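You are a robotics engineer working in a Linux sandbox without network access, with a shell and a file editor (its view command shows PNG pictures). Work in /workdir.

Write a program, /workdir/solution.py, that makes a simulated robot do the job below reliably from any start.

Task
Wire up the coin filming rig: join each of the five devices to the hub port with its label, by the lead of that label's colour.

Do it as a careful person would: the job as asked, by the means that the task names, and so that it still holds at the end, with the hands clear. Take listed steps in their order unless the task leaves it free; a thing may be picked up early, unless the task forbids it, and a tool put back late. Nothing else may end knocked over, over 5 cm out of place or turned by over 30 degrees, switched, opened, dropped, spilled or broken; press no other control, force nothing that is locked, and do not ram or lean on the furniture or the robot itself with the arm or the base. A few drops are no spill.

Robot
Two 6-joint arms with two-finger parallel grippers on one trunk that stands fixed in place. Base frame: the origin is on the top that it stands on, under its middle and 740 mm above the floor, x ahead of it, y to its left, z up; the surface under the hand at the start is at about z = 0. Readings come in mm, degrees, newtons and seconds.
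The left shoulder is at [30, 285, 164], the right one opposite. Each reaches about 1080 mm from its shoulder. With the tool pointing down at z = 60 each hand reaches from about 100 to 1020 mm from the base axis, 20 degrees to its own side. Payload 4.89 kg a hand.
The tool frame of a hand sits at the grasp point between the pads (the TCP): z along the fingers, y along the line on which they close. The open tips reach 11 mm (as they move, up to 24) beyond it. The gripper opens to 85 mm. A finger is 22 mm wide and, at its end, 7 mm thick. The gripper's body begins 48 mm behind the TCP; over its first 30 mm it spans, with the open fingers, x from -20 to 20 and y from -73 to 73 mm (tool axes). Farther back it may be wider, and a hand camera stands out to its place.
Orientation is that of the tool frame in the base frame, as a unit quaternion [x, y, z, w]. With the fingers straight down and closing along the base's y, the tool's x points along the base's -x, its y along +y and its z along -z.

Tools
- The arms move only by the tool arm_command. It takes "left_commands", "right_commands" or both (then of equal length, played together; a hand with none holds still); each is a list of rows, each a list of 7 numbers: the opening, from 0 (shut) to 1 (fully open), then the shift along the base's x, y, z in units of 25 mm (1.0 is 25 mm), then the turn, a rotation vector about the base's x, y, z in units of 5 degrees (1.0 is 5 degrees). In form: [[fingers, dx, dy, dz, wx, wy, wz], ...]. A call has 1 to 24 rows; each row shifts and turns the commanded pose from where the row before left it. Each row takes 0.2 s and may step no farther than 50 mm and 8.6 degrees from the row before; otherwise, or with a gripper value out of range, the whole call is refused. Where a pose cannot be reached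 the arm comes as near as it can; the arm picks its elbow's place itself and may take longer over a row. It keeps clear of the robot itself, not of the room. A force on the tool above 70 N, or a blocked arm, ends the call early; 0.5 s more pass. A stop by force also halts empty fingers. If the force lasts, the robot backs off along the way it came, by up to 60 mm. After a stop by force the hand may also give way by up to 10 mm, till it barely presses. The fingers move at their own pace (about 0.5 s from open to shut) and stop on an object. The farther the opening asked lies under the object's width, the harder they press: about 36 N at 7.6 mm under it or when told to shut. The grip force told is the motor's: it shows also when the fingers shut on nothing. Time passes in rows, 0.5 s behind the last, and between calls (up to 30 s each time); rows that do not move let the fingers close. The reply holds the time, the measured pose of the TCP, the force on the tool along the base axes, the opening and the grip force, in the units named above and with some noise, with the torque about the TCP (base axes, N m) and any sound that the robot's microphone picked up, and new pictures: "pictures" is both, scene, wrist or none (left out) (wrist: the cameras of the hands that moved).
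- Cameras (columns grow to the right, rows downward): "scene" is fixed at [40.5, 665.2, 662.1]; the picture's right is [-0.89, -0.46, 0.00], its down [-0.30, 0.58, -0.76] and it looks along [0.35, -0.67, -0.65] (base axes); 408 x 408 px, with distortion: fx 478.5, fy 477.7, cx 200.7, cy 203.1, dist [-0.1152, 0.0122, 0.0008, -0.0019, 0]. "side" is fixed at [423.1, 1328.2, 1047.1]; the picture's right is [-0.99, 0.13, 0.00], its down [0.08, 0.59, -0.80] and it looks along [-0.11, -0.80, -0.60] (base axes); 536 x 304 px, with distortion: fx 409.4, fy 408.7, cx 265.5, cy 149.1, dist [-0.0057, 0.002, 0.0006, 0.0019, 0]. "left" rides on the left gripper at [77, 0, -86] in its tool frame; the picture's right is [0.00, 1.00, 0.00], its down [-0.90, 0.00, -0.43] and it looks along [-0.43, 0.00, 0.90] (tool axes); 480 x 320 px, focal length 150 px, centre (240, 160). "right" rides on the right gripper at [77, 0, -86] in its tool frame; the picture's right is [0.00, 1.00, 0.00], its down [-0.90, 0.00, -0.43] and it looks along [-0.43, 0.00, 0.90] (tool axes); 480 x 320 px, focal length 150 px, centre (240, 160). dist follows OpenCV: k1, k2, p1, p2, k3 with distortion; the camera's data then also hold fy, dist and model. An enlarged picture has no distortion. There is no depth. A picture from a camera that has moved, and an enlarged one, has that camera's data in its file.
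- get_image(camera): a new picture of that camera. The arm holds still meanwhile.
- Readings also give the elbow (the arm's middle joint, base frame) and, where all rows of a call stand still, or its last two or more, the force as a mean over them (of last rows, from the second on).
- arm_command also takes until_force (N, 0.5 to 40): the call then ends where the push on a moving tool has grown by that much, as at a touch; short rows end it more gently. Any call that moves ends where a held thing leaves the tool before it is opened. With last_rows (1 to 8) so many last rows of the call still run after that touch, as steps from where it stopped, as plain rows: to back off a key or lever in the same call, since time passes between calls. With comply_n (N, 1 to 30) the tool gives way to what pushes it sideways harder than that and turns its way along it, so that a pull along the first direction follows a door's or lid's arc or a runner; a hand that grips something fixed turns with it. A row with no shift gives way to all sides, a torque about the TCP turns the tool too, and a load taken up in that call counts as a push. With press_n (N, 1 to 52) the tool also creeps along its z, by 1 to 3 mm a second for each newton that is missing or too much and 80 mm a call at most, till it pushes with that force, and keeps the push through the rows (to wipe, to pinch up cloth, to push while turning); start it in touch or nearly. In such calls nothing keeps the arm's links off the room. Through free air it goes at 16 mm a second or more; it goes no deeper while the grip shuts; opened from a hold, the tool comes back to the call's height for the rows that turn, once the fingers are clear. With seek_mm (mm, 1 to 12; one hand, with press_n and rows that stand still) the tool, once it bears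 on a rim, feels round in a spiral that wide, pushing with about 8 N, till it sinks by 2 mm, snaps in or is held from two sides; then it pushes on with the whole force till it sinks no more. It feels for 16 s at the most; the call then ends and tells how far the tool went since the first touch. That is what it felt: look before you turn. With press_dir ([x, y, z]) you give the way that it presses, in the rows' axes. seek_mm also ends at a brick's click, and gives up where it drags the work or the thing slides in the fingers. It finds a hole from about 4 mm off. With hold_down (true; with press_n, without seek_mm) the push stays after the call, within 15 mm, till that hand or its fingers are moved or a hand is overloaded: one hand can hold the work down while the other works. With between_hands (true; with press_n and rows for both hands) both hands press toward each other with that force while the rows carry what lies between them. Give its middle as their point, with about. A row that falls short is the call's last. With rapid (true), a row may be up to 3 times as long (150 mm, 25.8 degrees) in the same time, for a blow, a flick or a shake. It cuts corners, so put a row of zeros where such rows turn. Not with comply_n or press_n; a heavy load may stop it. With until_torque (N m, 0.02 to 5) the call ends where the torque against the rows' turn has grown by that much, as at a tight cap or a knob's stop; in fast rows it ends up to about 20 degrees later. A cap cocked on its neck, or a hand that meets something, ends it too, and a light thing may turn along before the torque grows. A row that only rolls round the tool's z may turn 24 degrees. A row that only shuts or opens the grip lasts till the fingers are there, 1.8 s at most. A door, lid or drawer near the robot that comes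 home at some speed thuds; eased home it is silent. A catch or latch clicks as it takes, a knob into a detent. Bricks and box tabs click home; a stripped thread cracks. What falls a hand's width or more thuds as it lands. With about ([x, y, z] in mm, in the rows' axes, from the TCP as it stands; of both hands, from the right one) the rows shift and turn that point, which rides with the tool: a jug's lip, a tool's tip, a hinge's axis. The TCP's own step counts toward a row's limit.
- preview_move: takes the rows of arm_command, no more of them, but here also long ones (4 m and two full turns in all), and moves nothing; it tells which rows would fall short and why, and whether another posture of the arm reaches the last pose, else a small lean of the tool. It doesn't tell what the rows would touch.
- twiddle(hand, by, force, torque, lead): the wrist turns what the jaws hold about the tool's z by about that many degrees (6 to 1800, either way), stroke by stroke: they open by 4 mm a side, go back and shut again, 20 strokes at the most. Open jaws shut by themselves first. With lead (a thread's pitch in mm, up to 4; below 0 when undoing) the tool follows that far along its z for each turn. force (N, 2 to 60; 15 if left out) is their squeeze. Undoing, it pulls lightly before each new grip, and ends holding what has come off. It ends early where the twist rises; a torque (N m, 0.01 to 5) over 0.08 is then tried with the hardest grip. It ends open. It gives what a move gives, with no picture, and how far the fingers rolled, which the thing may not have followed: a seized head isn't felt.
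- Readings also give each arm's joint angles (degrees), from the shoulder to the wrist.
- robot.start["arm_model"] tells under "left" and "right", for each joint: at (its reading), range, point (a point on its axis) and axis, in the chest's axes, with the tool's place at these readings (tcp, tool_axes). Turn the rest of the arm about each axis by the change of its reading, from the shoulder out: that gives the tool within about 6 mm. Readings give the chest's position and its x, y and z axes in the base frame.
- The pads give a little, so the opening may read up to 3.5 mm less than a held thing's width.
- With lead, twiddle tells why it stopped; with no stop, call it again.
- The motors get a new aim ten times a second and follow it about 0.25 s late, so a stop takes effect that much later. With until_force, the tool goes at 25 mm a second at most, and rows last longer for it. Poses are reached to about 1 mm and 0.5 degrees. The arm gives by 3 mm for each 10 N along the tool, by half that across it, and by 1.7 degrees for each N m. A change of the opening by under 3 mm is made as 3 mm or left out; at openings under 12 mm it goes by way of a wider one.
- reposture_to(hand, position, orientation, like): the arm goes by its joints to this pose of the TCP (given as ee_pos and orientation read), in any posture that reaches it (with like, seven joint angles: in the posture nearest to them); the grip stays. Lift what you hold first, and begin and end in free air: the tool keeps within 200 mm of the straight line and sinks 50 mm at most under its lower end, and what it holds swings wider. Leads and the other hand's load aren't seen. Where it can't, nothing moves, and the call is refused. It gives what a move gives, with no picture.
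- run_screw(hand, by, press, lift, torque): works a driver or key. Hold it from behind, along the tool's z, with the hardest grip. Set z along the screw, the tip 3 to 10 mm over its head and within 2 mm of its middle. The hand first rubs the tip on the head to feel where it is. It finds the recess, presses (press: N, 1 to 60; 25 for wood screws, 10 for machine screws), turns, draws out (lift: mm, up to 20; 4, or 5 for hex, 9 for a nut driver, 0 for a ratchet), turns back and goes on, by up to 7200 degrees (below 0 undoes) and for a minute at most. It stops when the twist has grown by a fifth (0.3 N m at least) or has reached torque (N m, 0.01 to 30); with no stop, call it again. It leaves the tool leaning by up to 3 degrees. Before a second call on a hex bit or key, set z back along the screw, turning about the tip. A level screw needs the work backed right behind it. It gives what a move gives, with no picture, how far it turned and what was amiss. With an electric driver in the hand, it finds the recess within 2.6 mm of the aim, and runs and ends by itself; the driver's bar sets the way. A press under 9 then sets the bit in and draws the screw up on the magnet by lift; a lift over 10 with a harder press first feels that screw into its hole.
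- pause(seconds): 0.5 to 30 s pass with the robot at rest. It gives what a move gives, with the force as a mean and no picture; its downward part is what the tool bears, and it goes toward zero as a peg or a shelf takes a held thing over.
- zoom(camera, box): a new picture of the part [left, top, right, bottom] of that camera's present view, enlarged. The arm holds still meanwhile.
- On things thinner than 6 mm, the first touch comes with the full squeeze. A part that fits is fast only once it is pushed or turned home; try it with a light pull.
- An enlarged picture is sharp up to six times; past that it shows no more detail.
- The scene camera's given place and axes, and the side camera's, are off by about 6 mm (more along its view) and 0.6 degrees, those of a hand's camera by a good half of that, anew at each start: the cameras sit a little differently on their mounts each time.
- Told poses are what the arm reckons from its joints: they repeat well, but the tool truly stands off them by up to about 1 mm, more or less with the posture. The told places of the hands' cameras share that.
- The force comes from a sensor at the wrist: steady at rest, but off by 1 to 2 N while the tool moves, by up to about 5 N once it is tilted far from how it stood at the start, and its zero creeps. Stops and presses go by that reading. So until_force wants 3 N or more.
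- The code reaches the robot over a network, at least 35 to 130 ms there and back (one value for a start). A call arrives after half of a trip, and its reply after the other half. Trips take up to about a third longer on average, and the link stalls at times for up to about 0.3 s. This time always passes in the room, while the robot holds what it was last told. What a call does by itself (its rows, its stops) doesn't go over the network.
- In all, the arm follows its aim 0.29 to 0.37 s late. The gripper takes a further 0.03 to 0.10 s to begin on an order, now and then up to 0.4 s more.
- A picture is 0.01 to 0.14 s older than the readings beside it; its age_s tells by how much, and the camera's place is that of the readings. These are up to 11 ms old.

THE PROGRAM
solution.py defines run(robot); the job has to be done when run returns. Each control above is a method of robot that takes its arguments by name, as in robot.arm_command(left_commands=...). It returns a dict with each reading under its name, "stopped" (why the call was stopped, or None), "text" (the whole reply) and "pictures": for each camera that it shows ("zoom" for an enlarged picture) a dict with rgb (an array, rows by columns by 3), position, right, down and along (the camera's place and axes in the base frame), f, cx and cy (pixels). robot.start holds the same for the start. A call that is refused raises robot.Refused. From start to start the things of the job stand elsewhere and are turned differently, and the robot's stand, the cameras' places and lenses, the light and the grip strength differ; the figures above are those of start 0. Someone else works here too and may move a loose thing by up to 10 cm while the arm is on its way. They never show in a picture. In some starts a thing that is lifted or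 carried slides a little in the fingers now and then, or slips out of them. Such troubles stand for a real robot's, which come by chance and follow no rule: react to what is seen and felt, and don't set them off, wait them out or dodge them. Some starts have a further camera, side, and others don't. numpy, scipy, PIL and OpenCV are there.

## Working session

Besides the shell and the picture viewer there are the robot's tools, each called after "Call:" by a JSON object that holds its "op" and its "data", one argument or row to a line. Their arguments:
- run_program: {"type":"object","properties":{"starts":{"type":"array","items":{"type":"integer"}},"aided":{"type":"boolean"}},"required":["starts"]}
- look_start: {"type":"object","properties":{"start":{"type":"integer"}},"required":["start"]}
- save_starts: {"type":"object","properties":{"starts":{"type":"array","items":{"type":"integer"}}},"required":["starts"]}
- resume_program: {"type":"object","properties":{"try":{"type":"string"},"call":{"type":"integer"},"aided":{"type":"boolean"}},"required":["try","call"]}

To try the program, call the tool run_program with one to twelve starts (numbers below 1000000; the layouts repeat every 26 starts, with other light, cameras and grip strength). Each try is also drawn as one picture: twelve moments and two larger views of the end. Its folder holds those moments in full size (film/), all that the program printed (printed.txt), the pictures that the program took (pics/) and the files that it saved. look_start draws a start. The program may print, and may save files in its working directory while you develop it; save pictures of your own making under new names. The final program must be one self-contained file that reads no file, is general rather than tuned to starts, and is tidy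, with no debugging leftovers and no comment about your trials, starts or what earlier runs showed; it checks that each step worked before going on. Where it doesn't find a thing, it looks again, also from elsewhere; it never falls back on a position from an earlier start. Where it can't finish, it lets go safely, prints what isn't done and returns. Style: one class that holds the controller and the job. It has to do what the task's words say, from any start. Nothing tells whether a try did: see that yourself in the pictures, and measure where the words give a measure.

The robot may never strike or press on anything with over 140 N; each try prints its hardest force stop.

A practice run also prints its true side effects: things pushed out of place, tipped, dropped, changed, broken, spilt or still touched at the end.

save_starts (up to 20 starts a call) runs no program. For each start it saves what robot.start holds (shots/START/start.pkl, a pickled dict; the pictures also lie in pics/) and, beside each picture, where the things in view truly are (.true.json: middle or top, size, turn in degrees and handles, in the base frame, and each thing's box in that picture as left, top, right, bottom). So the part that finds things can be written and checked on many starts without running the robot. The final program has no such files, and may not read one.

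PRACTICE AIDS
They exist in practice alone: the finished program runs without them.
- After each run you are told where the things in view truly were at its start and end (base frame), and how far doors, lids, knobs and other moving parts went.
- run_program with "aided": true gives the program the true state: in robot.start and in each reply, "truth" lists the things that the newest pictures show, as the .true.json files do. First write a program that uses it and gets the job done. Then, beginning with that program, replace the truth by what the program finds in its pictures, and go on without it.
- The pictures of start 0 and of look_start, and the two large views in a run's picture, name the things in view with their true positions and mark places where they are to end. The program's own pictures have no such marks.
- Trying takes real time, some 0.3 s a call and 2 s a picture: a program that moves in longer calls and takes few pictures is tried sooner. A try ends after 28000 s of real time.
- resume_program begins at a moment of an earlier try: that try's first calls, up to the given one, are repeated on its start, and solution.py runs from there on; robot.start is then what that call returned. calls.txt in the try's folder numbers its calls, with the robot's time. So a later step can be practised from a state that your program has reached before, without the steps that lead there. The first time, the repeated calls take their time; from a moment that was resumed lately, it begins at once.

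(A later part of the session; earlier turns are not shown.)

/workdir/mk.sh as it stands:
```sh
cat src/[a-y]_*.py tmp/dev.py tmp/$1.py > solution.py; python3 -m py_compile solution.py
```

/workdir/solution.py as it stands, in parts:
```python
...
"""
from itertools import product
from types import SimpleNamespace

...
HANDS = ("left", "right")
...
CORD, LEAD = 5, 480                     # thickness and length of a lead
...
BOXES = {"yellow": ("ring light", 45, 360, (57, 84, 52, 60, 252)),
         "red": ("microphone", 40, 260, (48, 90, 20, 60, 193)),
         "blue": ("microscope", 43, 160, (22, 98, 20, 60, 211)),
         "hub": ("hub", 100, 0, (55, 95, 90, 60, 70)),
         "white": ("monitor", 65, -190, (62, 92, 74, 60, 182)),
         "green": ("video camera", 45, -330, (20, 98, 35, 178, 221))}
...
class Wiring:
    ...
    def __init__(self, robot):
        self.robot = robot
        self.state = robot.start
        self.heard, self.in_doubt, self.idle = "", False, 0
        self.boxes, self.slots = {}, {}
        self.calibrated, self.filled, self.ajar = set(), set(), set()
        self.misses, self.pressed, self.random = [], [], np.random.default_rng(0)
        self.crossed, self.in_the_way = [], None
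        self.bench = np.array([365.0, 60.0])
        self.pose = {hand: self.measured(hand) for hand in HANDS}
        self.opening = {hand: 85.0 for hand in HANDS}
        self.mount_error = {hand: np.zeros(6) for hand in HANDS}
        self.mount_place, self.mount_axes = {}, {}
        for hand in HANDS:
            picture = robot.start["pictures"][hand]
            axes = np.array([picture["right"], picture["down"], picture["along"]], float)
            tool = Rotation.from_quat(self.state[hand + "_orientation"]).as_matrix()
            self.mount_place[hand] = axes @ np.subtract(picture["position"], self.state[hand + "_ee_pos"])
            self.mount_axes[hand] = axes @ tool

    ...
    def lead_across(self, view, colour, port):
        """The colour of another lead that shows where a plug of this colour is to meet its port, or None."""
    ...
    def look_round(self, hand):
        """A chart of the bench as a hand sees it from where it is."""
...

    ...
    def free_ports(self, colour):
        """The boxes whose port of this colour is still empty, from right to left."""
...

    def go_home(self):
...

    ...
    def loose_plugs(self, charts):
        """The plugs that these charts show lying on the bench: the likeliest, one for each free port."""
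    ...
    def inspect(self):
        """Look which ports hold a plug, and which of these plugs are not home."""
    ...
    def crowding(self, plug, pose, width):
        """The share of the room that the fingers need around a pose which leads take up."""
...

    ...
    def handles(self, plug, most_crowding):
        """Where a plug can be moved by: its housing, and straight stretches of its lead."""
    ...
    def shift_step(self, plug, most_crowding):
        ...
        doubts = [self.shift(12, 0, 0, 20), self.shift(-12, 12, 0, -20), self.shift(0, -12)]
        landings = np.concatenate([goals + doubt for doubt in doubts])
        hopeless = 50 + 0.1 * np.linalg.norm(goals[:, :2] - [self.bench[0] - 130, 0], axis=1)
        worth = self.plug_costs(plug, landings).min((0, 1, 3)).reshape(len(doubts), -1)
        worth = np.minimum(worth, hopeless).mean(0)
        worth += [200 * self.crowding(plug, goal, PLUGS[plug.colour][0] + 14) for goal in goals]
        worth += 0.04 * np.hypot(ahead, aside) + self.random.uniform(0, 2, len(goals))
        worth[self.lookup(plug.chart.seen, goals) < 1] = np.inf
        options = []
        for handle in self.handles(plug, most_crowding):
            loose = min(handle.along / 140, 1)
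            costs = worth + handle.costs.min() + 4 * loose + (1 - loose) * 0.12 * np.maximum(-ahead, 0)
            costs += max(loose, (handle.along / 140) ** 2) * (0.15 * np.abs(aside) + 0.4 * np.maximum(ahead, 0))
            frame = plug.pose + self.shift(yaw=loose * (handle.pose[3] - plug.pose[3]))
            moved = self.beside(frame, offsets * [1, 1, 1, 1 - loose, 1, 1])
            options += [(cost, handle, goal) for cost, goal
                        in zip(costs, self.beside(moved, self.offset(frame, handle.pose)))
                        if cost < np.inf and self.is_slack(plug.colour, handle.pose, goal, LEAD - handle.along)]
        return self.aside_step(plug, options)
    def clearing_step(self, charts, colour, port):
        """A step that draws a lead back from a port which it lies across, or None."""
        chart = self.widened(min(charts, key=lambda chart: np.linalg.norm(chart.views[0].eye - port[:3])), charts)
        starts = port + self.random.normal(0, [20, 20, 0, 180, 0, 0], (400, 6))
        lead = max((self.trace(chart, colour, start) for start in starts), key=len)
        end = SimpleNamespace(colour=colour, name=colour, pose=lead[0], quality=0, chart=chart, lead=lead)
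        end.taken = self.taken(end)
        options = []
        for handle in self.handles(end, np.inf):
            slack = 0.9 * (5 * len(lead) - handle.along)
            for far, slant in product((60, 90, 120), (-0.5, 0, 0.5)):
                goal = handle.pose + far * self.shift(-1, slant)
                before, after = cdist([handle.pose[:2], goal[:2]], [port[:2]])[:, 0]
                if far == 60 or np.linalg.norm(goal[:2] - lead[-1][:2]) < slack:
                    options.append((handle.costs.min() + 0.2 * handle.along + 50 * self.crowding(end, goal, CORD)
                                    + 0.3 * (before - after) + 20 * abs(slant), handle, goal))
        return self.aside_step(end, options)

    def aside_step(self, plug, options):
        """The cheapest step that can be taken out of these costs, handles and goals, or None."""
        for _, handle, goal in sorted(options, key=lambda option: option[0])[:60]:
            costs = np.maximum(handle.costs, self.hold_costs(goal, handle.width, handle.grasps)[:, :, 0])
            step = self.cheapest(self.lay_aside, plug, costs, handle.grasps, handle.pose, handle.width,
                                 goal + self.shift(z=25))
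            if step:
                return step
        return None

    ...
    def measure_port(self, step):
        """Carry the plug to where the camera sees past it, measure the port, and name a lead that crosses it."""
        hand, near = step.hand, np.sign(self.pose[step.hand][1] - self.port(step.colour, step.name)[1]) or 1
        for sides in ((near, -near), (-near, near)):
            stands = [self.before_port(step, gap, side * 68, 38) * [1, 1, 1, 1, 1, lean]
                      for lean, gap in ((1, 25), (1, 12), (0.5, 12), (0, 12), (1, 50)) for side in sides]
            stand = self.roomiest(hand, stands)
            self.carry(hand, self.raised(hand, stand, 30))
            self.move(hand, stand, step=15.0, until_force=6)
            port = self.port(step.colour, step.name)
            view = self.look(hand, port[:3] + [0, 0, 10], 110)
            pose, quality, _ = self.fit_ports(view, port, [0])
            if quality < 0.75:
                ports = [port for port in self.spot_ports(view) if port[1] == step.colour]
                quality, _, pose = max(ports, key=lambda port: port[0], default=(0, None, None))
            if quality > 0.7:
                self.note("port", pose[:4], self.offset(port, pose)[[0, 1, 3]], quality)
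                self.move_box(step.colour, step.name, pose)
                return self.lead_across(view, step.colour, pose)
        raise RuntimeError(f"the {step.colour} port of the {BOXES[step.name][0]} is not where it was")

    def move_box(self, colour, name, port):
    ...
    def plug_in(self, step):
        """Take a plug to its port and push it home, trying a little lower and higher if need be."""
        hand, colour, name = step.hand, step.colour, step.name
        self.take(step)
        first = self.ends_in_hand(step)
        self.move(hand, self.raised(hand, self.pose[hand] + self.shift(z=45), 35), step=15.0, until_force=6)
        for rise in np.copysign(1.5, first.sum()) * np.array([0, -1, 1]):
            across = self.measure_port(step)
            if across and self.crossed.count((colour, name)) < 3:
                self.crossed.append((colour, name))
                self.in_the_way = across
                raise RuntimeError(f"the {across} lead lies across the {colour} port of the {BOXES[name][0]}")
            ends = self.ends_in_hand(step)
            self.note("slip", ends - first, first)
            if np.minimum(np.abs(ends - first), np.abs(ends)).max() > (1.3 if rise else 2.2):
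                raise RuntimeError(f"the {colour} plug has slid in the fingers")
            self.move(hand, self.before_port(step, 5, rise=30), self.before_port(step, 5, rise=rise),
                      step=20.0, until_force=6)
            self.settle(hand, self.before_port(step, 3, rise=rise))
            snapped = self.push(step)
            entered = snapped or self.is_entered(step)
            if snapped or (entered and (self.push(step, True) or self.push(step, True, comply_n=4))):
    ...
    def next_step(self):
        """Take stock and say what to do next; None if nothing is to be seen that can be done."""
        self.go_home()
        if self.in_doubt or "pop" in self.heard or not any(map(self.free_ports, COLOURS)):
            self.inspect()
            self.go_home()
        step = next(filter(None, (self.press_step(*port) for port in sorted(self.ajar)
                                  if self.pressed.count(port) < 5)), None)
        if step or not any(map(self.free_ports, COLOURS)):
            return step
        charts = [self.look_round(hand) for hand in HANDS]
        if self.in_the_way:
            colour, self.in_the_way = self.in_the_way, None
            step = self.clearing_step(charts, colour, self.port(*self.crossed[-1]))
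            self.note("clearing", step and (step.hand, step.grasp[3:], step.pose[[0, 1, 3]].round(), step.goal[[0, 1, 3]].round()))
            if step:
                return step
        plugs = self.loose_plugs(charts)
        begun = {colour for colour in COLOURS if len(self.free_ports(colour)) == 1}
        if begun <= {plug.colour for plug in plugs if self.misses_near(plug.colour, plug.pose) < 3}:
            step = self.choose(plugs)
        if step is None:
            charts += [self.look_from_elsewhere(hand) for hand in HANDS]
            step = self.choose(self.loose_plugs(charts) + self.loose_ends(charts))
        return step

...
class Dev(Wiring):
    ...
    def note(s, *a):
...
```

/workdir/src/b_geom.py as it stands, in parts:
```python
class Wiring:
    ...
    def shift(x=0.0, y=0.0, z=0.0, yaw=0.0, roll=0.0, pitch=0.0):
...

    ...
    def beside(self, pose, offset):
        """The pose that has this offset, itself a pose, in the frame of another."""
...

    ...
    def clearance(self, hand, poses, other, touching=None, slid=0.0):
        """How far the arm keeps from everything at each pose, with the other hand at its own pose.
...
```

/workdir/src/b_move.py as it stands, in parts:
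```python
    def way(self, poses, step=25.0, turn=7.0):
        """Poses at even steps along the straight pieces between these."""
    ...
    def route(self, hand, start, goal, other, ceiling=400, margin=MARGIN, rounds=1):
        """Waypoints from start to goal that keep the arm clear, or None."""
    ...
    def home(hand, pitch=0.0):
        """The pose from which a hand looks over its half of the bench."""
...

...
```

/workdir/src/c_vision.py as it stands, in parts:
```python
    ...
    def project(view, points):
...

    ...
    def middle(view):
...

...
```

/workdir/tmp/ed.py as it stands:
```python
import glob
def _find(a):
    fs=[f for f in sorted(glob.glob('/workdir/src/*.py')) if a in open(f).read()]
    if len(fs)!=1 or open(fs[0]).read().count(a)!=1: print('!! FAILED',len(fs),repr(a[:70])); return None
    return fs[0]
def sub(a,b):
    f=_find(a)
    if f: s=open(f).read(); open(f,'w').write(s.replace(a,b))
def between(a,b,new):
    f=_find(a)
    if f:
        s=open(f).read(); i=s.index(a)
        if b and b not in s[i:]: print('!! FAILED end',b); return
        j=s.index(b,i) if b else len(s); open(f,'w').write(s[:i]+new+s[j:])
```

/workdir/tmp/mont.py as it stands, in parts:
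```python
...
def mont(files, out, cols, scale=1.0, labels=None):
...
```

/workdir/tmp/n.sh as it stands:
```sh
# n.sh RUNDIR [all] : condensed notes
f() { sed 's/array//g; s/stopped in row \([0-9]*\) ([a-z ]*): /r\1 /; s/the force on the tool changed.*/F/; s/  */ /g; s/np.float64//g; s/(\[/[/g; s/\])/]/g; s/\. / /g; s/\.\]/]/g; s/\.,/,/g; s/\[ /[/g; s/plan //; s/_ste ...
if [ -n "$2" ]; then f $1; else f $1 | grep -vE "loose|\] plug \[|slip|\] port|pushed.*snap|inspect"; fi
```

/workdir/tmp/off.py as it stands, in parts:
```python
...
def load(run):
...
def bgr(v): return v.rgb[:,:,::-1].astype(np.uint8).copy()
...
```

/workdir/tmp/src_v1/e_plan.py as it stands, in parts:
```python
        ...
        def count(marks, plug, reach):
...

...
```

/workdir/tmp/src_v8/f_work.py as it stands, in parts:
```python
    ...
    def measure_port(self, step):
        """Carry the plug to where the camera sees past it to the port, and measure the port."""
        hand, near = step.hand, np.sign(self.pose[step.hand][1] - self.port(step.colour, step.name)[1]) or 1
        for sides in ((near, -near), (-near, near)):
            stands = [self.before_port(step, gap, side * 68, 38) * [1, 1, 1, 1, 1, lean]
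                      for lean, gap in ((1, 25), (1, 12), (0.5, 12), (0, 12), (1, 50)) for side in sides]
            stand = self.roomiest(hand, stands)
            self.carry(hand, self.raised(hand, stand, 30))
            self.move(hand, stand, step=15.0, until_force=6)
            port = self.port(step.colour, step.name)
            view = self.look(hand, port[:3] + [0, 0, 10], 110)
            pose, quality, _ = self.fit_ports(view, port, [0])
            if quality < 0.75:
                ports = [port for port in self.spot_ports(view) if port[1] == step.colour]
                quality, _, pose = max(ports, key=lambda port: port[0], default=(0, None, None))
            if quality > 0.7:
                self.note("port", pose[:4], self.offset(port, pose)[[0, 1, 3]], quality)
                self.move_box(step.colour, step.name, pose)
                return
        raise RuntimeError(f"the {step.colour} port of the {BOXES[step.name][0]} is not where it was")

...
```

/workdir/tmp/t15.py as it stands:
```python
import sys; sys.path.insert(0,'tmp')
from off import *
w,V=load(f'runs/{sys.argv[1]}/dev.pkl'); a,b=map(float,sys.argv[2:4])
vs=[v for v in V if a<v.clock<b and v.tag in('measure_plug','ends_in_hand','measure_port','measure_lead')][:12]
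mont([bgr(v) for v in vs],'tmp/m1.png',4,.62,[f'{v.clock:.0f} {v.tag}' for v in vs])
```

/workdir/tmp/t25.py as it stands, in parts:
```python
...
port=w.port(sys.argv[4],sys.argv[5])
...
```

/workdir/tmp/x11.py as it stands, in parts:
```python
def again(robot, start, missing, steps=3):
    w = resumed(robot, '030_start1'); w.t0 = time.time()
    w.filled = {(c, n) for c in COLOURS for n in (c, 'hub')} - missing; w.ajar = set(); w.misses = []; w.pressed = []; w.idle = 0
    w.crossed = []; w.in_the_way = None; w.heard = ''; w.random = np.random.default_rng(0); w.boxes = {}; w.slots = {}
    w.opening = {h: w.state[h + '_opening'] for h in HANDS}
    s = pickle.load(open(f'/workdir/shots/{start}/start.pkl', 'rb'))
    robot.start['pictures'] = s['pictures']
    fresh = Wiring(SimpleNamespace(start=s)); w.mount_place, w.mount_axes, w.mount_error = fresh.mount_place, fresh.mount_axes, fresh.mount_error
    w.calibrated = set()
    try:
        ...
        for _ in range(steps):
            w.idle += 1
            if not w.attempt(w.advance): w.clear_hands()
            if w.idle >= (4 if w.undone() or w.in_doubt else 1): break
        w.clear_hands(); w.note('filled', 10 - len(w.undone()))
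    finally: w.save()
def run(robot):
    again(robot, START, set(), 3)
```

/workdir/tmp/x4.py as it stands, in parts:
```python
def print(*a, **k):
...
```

```bash
cd /workdir; cat > tmp/p.py <<'E'
from ed import *
sub("slack = 0.9 * (5 * len(lead) - handle.along)","slack = 5 * len(lead) + 10 - handle.along")
sub("+ 0.3 * (before - after) + 20 * abs(slant), handle, goal))","+ 0.3 * (before - after) + 10 * abs(slant), handle, goal))")
E
cd tmp && python3 p.py; cd ..; python3 tmp/t25.py 050_start337 350 red yellow hub; python3 tmp/t25.py 048_start337 762 red yellow hub; sh mk.sh x11; echo "START = 337" >> solution.py
```

```text
2.0979132652282715 ('right', array([377.57,  69.53,   6.  , 314.3 ,   0.  ,   0.  ]), array([257.57, 129.53,  31.  , 314.3 ,   0.  ,   0.  ]), array([   0.  ,    0.  ,   -1.34, -180.  ,    0.  ,   20.  ]))
1.871553659439087 ('right', array([390.76,  55.45,   6.  , 309.75,   0.  ,   0.  ]), array([270.76, 115.45,  31.  , 309.75,   0.  ,   0.  ]), array([   0.  ,    0.  ,    1.21, -180.  ,    0.  ,   35.  ]))
1.8085811138153076 ('left', array([364.55,  83.68,   6.  , 309.71,   0.  ,   0.  ]), array([274.55, 128.68,  31.  , 309.71,   0.  ,   0.  ]), array([   0.  ,    0.  ,   -3.19, -180.  ,    0.  ,   10.  ]))
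2.065553665161133 ('right', array([378.18,  68.81,   6.  , -45.53,   0.  ,   0.  ]), array([258.18, 128.81,  31.  , -45.53,   0.  ,   0.  ]), array([  0.  ,   0.  ,  -1.34,   0.  ,   0.  , -20.  ]))
1.7076268196105957 ('left', array([357.78, 161.64,   6.  , -82.04,   0.  ,   0.  ]), array([297.78, 191.64,  31.  , -82.04,   0.  ,   0.  ]), array([ 0. ,  0. , -5.1,  0. ,  0. ,  0. ]))
1.7303409576416016 ('right', array([386.12,  75.18,   6.  , -54.62,   0.  ,   0.  ]), array([266.12, 135.18,  31.  , -54.62,   0.  ,   0.  ]), array([  0.  ,   0.  ,   1.21,   0.  ,   0.  , -35.  ]))
1.7492282390594482 ('right', array([386.75,  73.63,   6.  , -54.65,   0.  ,   0.  ]), array([266.75, 133.63,  31.  , -54.65,   0.  ,   0.  ]), array([  0.  ,   0.  ,   1.21,   0.  ,   0.  , -35.  ]))
1.7257747650146484 ('left', array([358.18, 180.91,   6.  , -97.67,   0.  ,   0.  ]), array([298.18, 210.91,  31.  , -97.67,   0.  ,   0.  ]), array([ 0. ,  0. , -5.1,  0. ,  0. ,  0. ]))
```

Call:
{"op": "resume_program", "data": {
  "try": "045_start337",
  "call": 185
}}

```text
start 337: the program ran to its end; ended at 436 s after 144 calls; force stops 0; side effects: rig mic tipped; picture: runs/051_start337/film.png
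truly, at the start (base frame, mm): yellow lead middle [236.0, 186.0, 4.0]; yellow plug middle [203.0, 310.0, 6.0], turned 4.0 degrees; yellow plug middle [249.0, 313.0, 6.0], turned 5.0 degrees; red lead middle [349.0, 52.0, 3.0]; red plug middle [316.0, 177.0, 6.0], turned 5.0 degrees; red plug middle [361.0, 181.0, 6.0], turned 5.0 degrees; blue lead middle [199.0, 78.0, 3.0]; blue plug middle [148.0, -39.0, 6.0], turned 167.0 degrees; blue plug middle [193.0, -50.0, 6.0], turned 167.0 degrees; white lead middle [351.0, -138.0, 3.0]; white plug middle [323.0, -254.0, 6.0], turned 163.0 degrees; white plug middle [367.0, -268.0, 6.0], turned 163.0 degrees; green lead middle [253.0, -334.0, 3.0]; green plug middle [221.0, -460.0, 6.0], turned 176.0 degrees; green plug middle [267.0, -463.0, 6.0], turned 176.0 degrees; video camera middle [443.0, -374.0, 110.0], turned -103.0 degrees
truly, at the end (base frame, mm): yellow lead middle [239.0, 173.0, 4.0]; yellow plug middle [211.0, 279.0, 6.0], turned -11.0 degrees; yellow plug middle [250.0, 313.0, 6.0], turned 4.0 degrees; red lead middle [325.0, 181.0, 63.0]; red plug middle [413.0, 238.0, 115.0], turned -101.0 degrees; red plug middle [329.0, 85.0, 26.0], turned -125.0 degrees; blue lead middle [195.0, 79.0, 3.0]; blue plug middle [147.0, -39.0, 6.0], turned 174.0 degrees; blue plug middle [193.0, -50.0, 6.0], turned 167.0 degrees; white lead middle [251.0, -108.0, 14.0]; white plug middle [403.0, -230.0, 26.0], turned -90.0 degrees; white plug middle [284.0, 23.0, 26.0], turned -125.0 degrees; green lead middle [253.0, -334.0, 3.0]; green plug middle [221.0, -460.0, 6.0], turned 176.0 degrees; green plug middle [267.0, -463.0, 6.0], turned 176.0 degrees; ring light middle [410.0, 328.0, 126.0], turned -90.0 degrees
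Setback: the red lead lies across the yellow port of the hub.
Setback: the left arm was stopped on its way (stopped in row 5 (left hand): the force on the tool changed by as much as was asked; the commanded pose now lies on the row's line, as far along as the tool got).
```

```bash
cd /workdir; sh tmp/n.sh 051_start337 | cut -c1-140; ls runs/051_start337/film; python3 tmp/mont.py tmp/m1.png 3 1 $(ls runs/051_start337/film/*.png | tail -6)
```

```text
[295] {'h': [416 -41 1] 'w': [416 -230 1] 'r': [416 219 -1] 'y': [362 319 5] 'b': [416 120 -1] 'g': [394 -363 -14]} [417.37 -40.53] {left 'r
[298] {('red' 'red') ('red' 'hub') ('white' 'hub') ('white' 'white')}
[304] plug yellow hub [249 313 95] 2.4 0.0 (12 left [0 0 -25] [270 -286] [249 313 95] [388 35 -0])
[317] held 12.1 [2.39 0 -1.83 0 0 25.18]
[334] SETBACK the red lead lies across the yellow port of the hub
[361] clearing (left [0 0 -10] [379 69 -46] [259 129 -46])
[374] held 3.1 [0.16 -0 3.28 -0 -0 9.74]
[399] shift red red [397 151 -54] 1.61 0.05 (5 left [0 0 20] [270 -286] [308 146 84] [302 87 84])
[417] held 3.1 [-1.11 0 0.64 -0 -0 -19.98]
[423] SETBACK the left arm was stopped on its way (r5 F
[436] filled 3
00_254s.png
01_268s.png
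02_285s.png
03_300s.png
04_316s.png
05_334s.png
06_334s.png
07_354s.png
08_373s.png
09_393s.png
10_417s.png
11_436s.png
```

View /workdir/runs/051_start337/film.png

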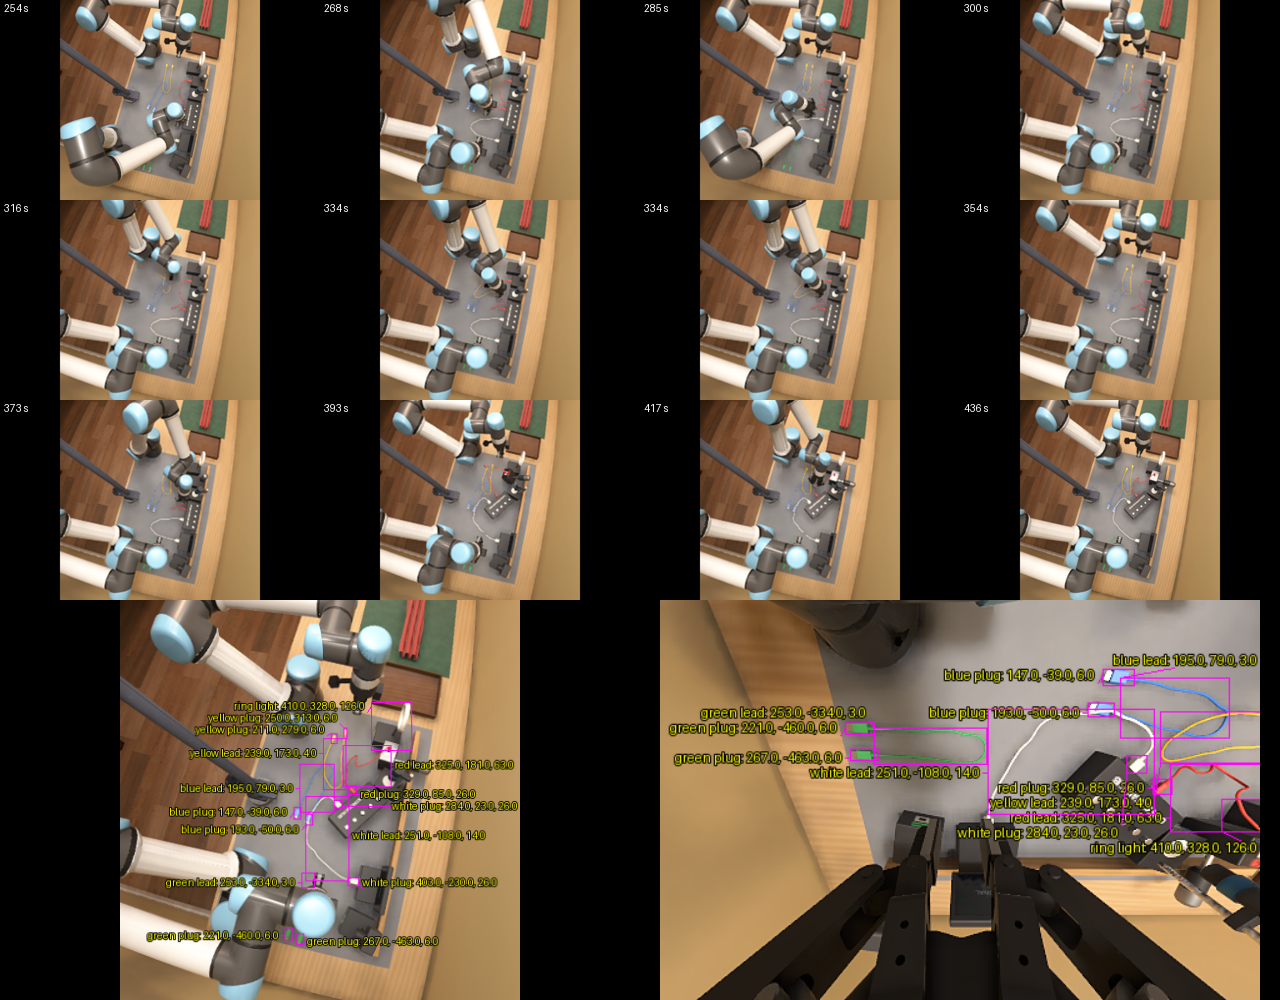

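```bash
cd /workdir; awk '$2>366 && $2<394' runs/051_start337/calls.txt | grep -v zoom; cat > tmp/t27.py <<'E'
import sys; sys.path.insert(0,'tmp')
from off import *
w,V=load('runs/050_start337/dev.pkl')
w.boxes['yellow']=np.array([362,319,26,5,0,0.])
g=np.array([0,0,-3.19,0,0,-10]); a=w.beside(np.array([379,69,6,-46,0,0.]),g)+w.shift(z=25); b=w.beside(np.array([259,129,31,-46,0,0.]),g)+w.shift(z=25)
o=w.home('right')
print(w.clearance('left',w.way([a,b],10),o))
for m,r in ((18,1),(10,1),(5,4)): print(m,w.route('left',a,b,o,140,m,r))
E
python3 tmp/t27.py
```

```text
282 367.7 s arm_command
284 369.6 s arm_command
285 370.9 s arm_command
286 372.9 s arm_command
287 374.5 s arm_command
288 376.5 s arm_command
289 382.9 s arm_command
290 385.1 s arm_command
291 386.7 s arm_command
292 388.7 s arm_command
293 391.3 s arm_command
294 393.0 s arm_command
[14.05 21.85 30.02 38.38 46.86 52.41 48.92 45.5  42.14 38.87 35.67 32.55 29.53 26.6  23.78]
18 [array([259.  , 129.  ,  52.81, -46.  ,   0.  , -10.  ])]
10 [array([259.  , 129.  ,  52.81, -46.  ,   0.  , -10.  ])]
5 [array([259.  , 129.  ,  52.81, -46.  ,   0.  , -10.  ])]
```

```bash
cd /workdir; python3 - <<'E'
import sys; sys.path.insert(0,'tmp')
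from off import *
w,V=load('runs/051_start337/dev.pkl')
print([(v.tag,round(v.clock)) for v in V if 350<v.clock<420])
a=[v for v in V if v.tag=='measure_lead'][:1]+[v for v in V if v.tag=='look_round' and 350<v.clock<365 and v.hand=='left'][2:3]+[v for v in V if v.tag=='look_round' and 390<v.clock<402 and v.hand=='left'][::2]+[v for v in V if v.tag=='look_round' and 390<v.clock<402 and v.hand=='right'][1::2]
mont([bgr(v)[::-1,::-1].copy() for v in a],'tmp/m1.png',3,1,[f'{v.tag} {v.clock:.0f}' for v in a])
E
```

```text
[('find_boxes', 356), ('find_boxes', 356), ('find_boxes', 356), ('find_boxes', 356), ('find_boxes', 356), ('find_boxes', 356), ('inspect', 356), ('inspect', 356), ('inspect', 356), ('inspect', 356), ('inspect', 356), ('inspect', 356), ('look_round', 361), ('look_round', 361), ('look_round', 361), ('look_round', 361), ('look_round', 361), ('look_round', 361), ('look_round', 361), ('look_round', 361), ('measure_lead', 368), ('find_boxes', 393), ('find_boxes', 393), ('find_boxes', 393), ('find_boxes', 393), ('find_boxes', 393), ('find_boxes', 393), ('inspect', 393), ('inspect', 393), ('inspect', 393), ('inspect', 393), ('inspect', 393), ('inspect', 393), ('look_round', 399), ('look_round', 399), ('look_round', 399), ('look_round', 399), ('look_round', 399), ('look_round', 399), ('look_round', 399), ('look_round', 399), ('measure_lead', 406)]
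```

View /workdir/tmp/m1.png

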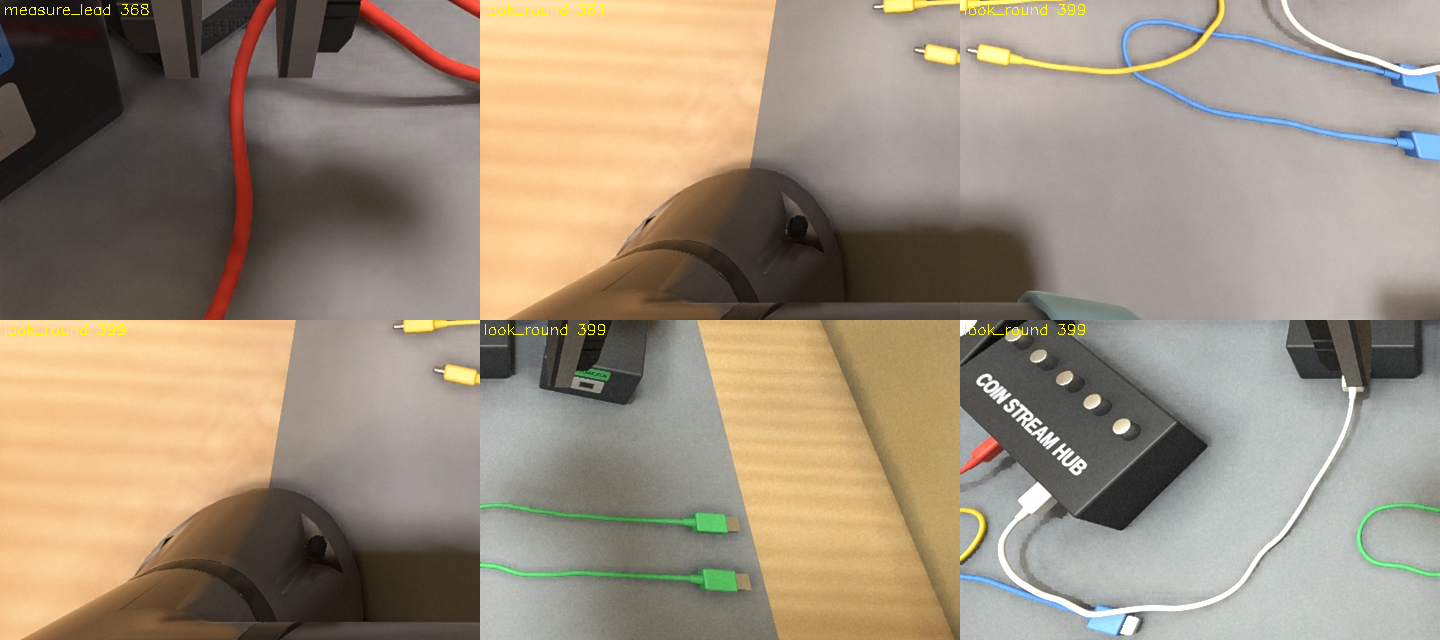

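```bash
cd /workdir; python3 - <<'E'
import sys; sys.path.insert(0,'tmp')
from off import *
w,V=load('runs/051_start337/dev.pkl')
def near(P,t0,t1,n):
    vs=[v for v in V if t0<v.clock<t1]
    vs.sort(key=lambda v:np.abs(w.project(v,np.array(P,float))/w.middle(v)-1).max())
    return vs[:n]
a=near([370,20,20],350,365,3)+near([320,130,20],390,402,3)
mont([bgr(v)[::-1,::-1].copy() for v in a],'tmp/m1.png',3,1,[f'{v.tag} {v.clock:.0f}' for v in a])
E
```

```text
(no output)
```

View /workdir/tmp/m1.png

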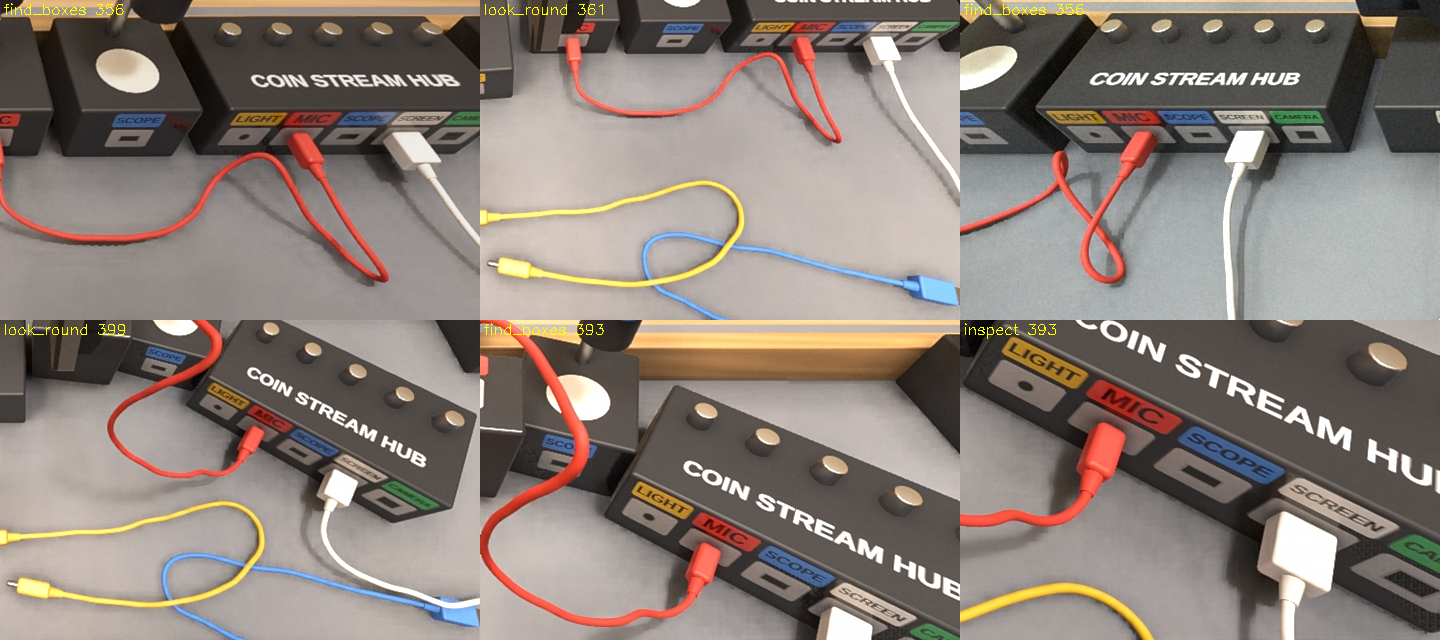

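```bash
cd /workdir; cat > tmp/p.py <<'E'
from ed import *
between('''        options = []
        for handle in self.handles(end, np.inf):
            slack''','''    def aside_step(self, plug, options):''','''        return self.aside_step(end, [
            (handle.costs.min() + 0.3 * handle.along + 50 * self.crowding(end, goal, CORD), handle, goal)
            for handle in self.handles(end, np.inf) for goal in handle.pose + [self.shift(-55), self.shift(-45)]])

''')
sub('''from itertools import product
''','')
sub('''"""A step that draws a lead back from a port which it lies across, or None."""''','''"""A step that draws a lead a little way back from a port which it lies across, or None."""''')
sub('''        """Carry the plug to where the camera sees past it, measure the port, and name a lead that crosses it."""
        hand, near = step.hand, np.sign(self.pose[step.hand][1] - self.port(step.colour, step.name)[1]) or 1
''','''        """Carry the plug to where the camera sees past it to the port, and measure the port.

        Gives the colour of another lead that lies across the port as seen from both sides, or None.
        """
        hand, near = step.hand, np.sign(self.pose[step.hand][1] - self.port(step.colour, step.name)[1]) or 1
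        across = None
''')
sub('''                return self.lead_across(view, step.colour, pose)
        raise RuntimeError(f"the {step.colour} port of the {BOXES[step.name][0]} is not where it was")
''','''                across = self.lead_across(view, step.colour, pose)
                if across is None:
                    return None
        if across is None:
            raise RuntimeError(f"the {step.colour} port of the {BOXES[step.name][0]} is not where it was")
        return across
''')
sub("self.crossed.count((colour, name)) < 3","self.crossed.count((colour, name)) < 2")
E
cd tmp && python3 p.py; cd ..; python3 tmp/t25.py 050_start337 350 red yellow hub; sed -i 's/set(), 3)/set(), 5)/' tmp/x11.py;  sed -i "s/            w.idle += 1/            if ('yellow', 'hub') in w.filled: break\n            w.idle += 1/" tmp/x11.py; sh mk.sh x11; echo "START = 337" >> solution.py
```

```text
1.8871705532073975 ('left', array([377.57,  69.53,   6.  , 314.3 ,   0.  ,   0.  ]), array([322.57,  69.53,  31.  , 314.3 ,   0.  ,   0.  ]), array([   0.  ,    0.  ,   -1.34, -180.  ,    0.  ,   20.  ]))
1.6095094680786133 ('left', array([360.98,  89.08,   6.  , 305.75,   0.  ,   0.  ]), array([305.98,  89.08,  31.  , 305.75,   0.  ,   0.  ]), array([   0.  ,    0.  ,   -3.19, -180.  ,    0.  ,   10.  ]))
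1.5500187873840332 ('left', array([347.02, 154.96,   6.  , 269.71,   0.  ,   0.  ]), array([302.02, 154.96,  31.  , 269.71,   0.  ,   0.  ]), array([   0. ,    0. ,   -5.1, -180. ,    0. ,    0. ]))
1.813920021057129 ('left', array([388.69,  58.11,   6.  , -45.53,   0.  ,   0.  ]), array([333.69,  58.11,  31.  , -45.53,   0.  ,   0.  ]), array([  0.  ,   0.  ,   1.21,   0.  ,   0.  , -35.  ]))
```

Call:
{"op": "resume_program", "data": {
  "try": "045_start337",
  "call": 185
}}

```text
start 337: the program ran to its end; ended at 361 s after 79 calls; force stops 0; side effects: none; picture: runs/052_start337/film.png
truly, at the start (base frame, mm): yellow lead middle [236.0, 186.0, 4.0]; yellow plug middle [203.0, 310.0, 6.0], turned 4.0 degrees; yellow plug middle [249.0, 313.0, 6.0], turned 5.0 degrees; red lead middle [349.0, 52.0, 3.0]; red plug middle [316.0, 177.0, 6.0], turned 5.0 degrees; red plug middle [361.0, 181.0, 6.0], turned 5.0 degrees; blue lead middle [199.0, 78.0, 3.0]; blue plug middle [148.0, -39.0, 6.0], turned 167.0 degrees; blue plug middle [193.0, -50.0, 6.0], turned 167.0 degrees; white lead middle [351.0, -138.0, 3.0]; white plug middle [323.0, -254.0, 6.0], turned 163.0 degrees; white plug middle [367.0, -268.0, 6.0], turned 163.0 degrees; green lead middle [253.0, -334.0, 3.0]; green plug middle [221.0, -460.0, 6.0], turned 176.0 degrees; green plug middle [267.0, -463.0, 6.0], turned 176.0 degrees; video camera middle [443.0, -374.0, 110.0], turned -103.0 degrees
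truly, at the end (base frame, mm): yellow lead middle [235.0, 92.0, 9.0]; yellow plug middle [214.0, 270.0, 6.0], turned -1.0 degrees; yellow plug middle [400.0, 35.0, 26.0], turned -91.0 degrees; red lead middle [365.0, 68.0, 15.0]; red plug middle [405.0, 220.0, 26.0], turned -89.0 degrees; red plug middle [404.0, -3.0, 26.0], turned -89.0 degrees; blue lead middle [195.0, 79.0, 3.0]; blue plug middle [147.0, -39.0, 6.0], turned 175.0 degrees; blue plug middle [193.0, -50.0, 6.0], turned 167.0 degrees; white lead middle [282.0, -164.0, 11.0]; white plug middle [403.0, -230.0, 26.0], turned -90.0 degrees; white plug middle [402.0, -79.0, 26.0], turned -89.0 degrees; green lead middle [253.0, -334.0, 3.0]; green plug middle [221.0, -460.0, 6.0], turned 176.0 degrees; green plug middle [267.0, -463.0, 6.0], turned 176.0 degrees; ring light middle [412.0, 324.0, 126.0], turned -86.0 degrees
```

```bash
cd /workdir; sh tmp/n.sh 052_start337 all | grep -v inspect | cut -c1-140; python3 tmp/t15.py 052_start337 300 400; python3 - <<'E'
import sys; sys.path.insert(0,'tmp')
from off import *
w,V=load('runs/052_start337/dev.pkl')
vs=[v for v in V if v.tag=='measure_port']
mont([bgr(v)[::-1,::-1].copy() for v in vs],'tmp/m1.png',3,1)
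E
```

```text
[295] {'h': [416 -41 1] 'w': [416 -230 1] 'r': [416 219 -1] 'y': [362 319 5] 'b': [415 120 -1] 'g': [394 -363 -13]} [416.76 -40.41] {left 'r
[297] {('red' 'red') ('white' 'white') ('white' 'hub') ('red' 'hub')}
[303] plug yellow hub [249 314 95] 2.4 0.0 (12 left [0 0 -25] [270 -286] [249 314 95] [388 35 -0])
[312] loose [249.5 313.26 6 94.22 -2.38 0.14] 0.96
[312] plug [249.36 313.48 5.82 94.21 -0 0.13] 0.99
[317] held 12.1 [2.39 0 -1.28 -0 0 24.97]
[333] port [414.98 35.5 26 -0.37] [-1.27 0.28 -0.29] 0.94
[342] port [415.12 34.87 26 0.38] [0.14 -0.63 0.75] 0.94
[342] slip [-0.05 -0.22] [0.45 0.45]
[353] pushed [4.05 0.15 -0.55 -0.24 0.09 0.02] snap [8.3 0.1 -1.1]
[360] filled 5
```

View /workdir/tmp/m1.png

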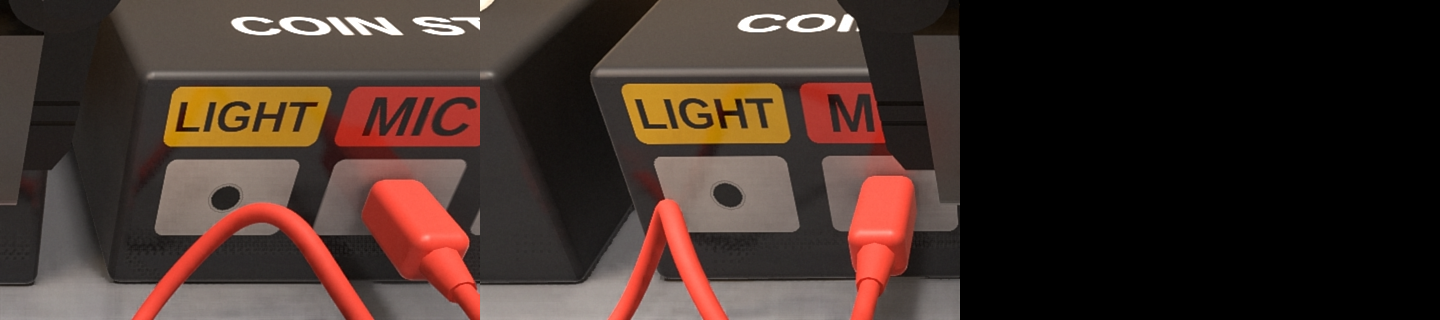

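```bash
cd /workdir; python3 - <<'E'
import sys; sys.path.insert(0,'tmp')
from off import *
w,V=load('runs/052_start337/dev.pkl'); print(repr(w.heard))
E
ls runs/052_start337/film; python3 - <<'E'
import cv2
im=cv2.imread('/workdir/runs/052_start337/film.png'); print(im.shape)
cv2.imwrite('/workdir/tmp/m1.png',cv2.resize(im[600:,640:],None,fx=2,fy=2,interpolation=cv2.INTER_CUBIC))
E
grep -h "yellow.*hub\|pushed" runs/044_start32[4-9]/notes.txt | grep -A1 "plug_step yellow hub" | cut -c1-120 | head -30
```

```text
'snap'
00_254s.png
01_268s.png
02_268s.png
03_284s.png
04_299s.png
05_299s.png
06_315s.png
07_315s.png
08_333s.png
09_353s.png
10_353s.png
11_361s.png
(1000, 1280, 3)
[407] plan plug_step yellow hub [161. 189.  84.] 2.27 0.0 (12, 'left', array([  0.,   0., -15.]), array([ 270., -286.]),
[448] pushed [ 4.73 -0.31 -0.86 -0.32 -0.13  0.84] snap [-2.8, -0.9, 0.0]
--
[640] plan plug_step yellow hub [ 277. -256.  -14.] 2.4 0.0 (12, 'left', array([  0.,   0., -15.]), array([290.,  20.]),
[664] inspect yellow hub 0.88 0.0 -0.0 0.0 0.0
[670] plan plug_step yellow hub [ 267. -233.  -11.] 2.31 0.04 (12, 'left', array([  0.,   0., -15.]), array([290.,  20.]
[688] inspect yellow hub 0.88 0.0 -0.0 0.0 0.0
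--
[960] plan plug_step yellow hub [252.   3. -35.] 2.36 0.0 (12, 'left', array([  0.,   0., -15.]), array([ 270., -286.]),
[996] pushed [ 2.55 -0.23 -0.77 -0.29  0.2   0.55] snap [4.2, -0.2, -1.0]
--
[533] plan plug_step yellow hub [158. 302.  84.] 2.35 0.0 (12, 'right', array([  0.,   0., -15.]), array([290., -20.]), 
[581] pushed [-0.89  0.19  0.01  0.39 -0.11  0.67] snap [-1.5, 0.0, -1.7]
--
[472] plan plug_step yellow hub [160. 219.  81.] 2.24 0.0 (12, 'left', array([  0.,   0., -20.]), array([ 270., -286.]),
[514] pushed [-0.16 -0.13 -0.49  0.18  0.17  0.85] snap [-2.0, 0.6, 0.2]
--
[120] plan plug_step yellow hub [172. 330. 124.] 2.4 0.0 (12, 'right', array([  0.,   0., -20.]), array([290., -20.]), a
[166] pushed [ 0.78 -0.39 -0.12  0.02 -0.48  0.44] snap [-1.2, -1.5, 0.1]
--
[86] plan plug_step yellow hub [356. 525.  83.] 2.4 0.0 (12, 'left', array([  0.,   0., -11.]), array([ 270., -286.]), a
[131] pushed [ 0.48 -0.18  0.07 -0.08 -0.2   0.28] snap [-2.0, -0.3, -0.2]
--
[464] plan plug_step yellow hub [261. 308.  99.] 2.4 0.0 (12, 'left', array([  0.,   0., -25.]), array([ 270., -286.]), 
[507] pushed [ 0.07  0.43  0.07 -0.24  0.07  0.3 ] snap [-1.3, -0.8, 0.1]
```

```bash
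cd /workdir; cat > tmp/p.py <<'E'
from ed import *
sub('''        Gives the colour of another lead that lies across the port as seen from both sides, or None.
''','''        Gives the colour of another lead that lies across the port, or None.
''')
sub('''        across = None
''','')
sub('''                across = self.lead_across(view, step.colour, pose)
                if across is None:
                    return None
        if across is None:
            raise RuntimeError(f"the {step.colour} port of the {BOXES[step.name][0]} is not where it was")
        return across
''','''                return self.lead_across(view, step.colour, pose)
        raise RuntimeError(f"the {step.colour} port of the {BOXES[step.name][0]} is not where it was")
''')
sub('''            across = self.measure_port(step)
            if across and self.crossed.count((colour, name)) < 2:
                self.crossed.append((colour, name))
                self.in_the_way = across
                raise RuntimeError(f"the {across} lead lies across the {colour} port of the {BOXES[name][0]}")
''','''            across = self.measure_port(step)
            if across and self.cleared.count((colour, name)) < 3:
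                # A lead that is fast at both ends would spring back, so it is drawn out afterwards.
                self.in_the_way = across, (colour, name)
                if self.free_ports(across):
                    raise RuntimeError(f"the {across} lead lies across the {colour} port of the {BOXES[name][0]}")
''')
sub("self.crossed, self.in_the_way = [], None","self.cleared, self.in_the_way = [], None")
between('''        if self.in_the_way:
            colour, self.in_the_way''','''        plugs = self.loose_plugs(charts)
        begun =''','')
sub('''            self.inspect()
            self.go_home()
''','''            self.inspect()
            self.go_home()
        if self.in_the_way:
            # Once that lead is away, a plug that is found in the port gets pressed home again.
            (colour, port), self.in_the_way, self.in_doubt = self.in_the_way, None, True
            self.cleared.append(port)
            step = self.clearing_step([self.look_round(hand) for hand in HANDS], colour, self.port(*port))
            self.note("clearing", step and (step.hand, step.grasp[3:], step.pose[[0, 1, 3]].round(), step.goal[[0, 1, 3]].round()))
            self.filled.discard(port)
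            return step
''')
E
cd tmp && python3 p.py; cd ..; sed -i "s/w.crossed = \[\]/w.cleared = []/; s/if ('yellow', 'hub') in w.filled: break/if PORT in w.filled - w.ajar and not w.in_the_way and not w.in_doubt: break/; s/set(), 5)/set(), 4)/" tmp/x11.py; sh mk.sh x11; echo "START = 337; PORT = ('yellow', 'hub')" >> solution.py; sed -i "s/        w.clear_hands(); w.note('filled'/        w.clear_hands(); w.inspect(); w.note('filled'/" solution.py tmp/x11.py
```

```text
(no output)
```

Call:
{"op": "resume_program", "data": {
  "try": "045_start337",
  "call": 185
}}

```text
start 337: the program ran to its end; ended at 493 s after 188 calls; force stops 0; side effects: none; picture: runs/053_start337/film.png
truly, at the start (base frame, mm): yellow lead middle [236.0, 186.0, 4.0]; yellow plug middle [203.0, 310.0, 6.0], turned 4.0 degrees; yellow plug middle [249.0, 313.0, 6.0], turned 5.0 degrees; red lead middle [349.0, 52.0, 3.0]; red plug middle [316.0, 177.0, 6.0], turned 5.0 degrees; red plug middle [361.0, 181.0, 6.0], turned 5.0 degrees; blue lead middle [199.0, 78.0, 3.0]; blue plug middle [148.0, -39.0, 6.0], turned 167.0 degrees; blue plug middle [193.0, -50.0, 6.0], turned 167.0 degrees; white lead middle [351.0, -138.0, 3.0]; white plug middle [323.0, -254.0, 6.0], turned 163.0 degrees; white plug middle [367.0, -268.0, 6.0], turned 163.0 degrees; green lead middle [253.0, -334.0, 3.0]; green plug middle [221.0, -460.0, 6.0], turned 176.0 degrees; green plug middle [267.0, -463.0, 6.0], turned 176.0 degrees; video camera middle [443.0, -374.0, 110.0], turned -103.0 degrees
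truly, at the end (base frame, mm): yellow lead middle [303.0, 181.0, 12.0]; yellow plug middle [402.0, 329.0, 26.0], turned -86.0 degrees; yellow plug middle [403.0, 36.0, 26.0], turned -90.0 degrees; red lead middle [345.0, 76.0, 15.0]; red plug middle [405.0, 220.0, 26.0], turned -89.0 degrees; red plug middle [405.0, -2.0, 26.0], turned -90.0 degrees; blue lead middle [195.0, 79.0, 3.0]; blue plug middle [147.0, -39.0, 6.0], turned 176.0 degrees; blue plug middle [193.0, -50.0, 6.0], turned 167.0 degrees; white lead middle [282.0, -164.0, 11.0]; white plug middle [403.0, -230.0, 26.0], turned -90.0 degrees; white plug middle [402.0, -78.0, 26.0], turned -90.0 degrees; green lead middle [253.0, -334.0, 3.0]; green plug middle [221.0, -460.0, 6.0], turned 176.0 degrees; green plug middle [267.0, -463.0, 6.0], turned 176.0 degrees; video camera middle [443.0, -374.0, 110.0], turned -103.0 degrees
```

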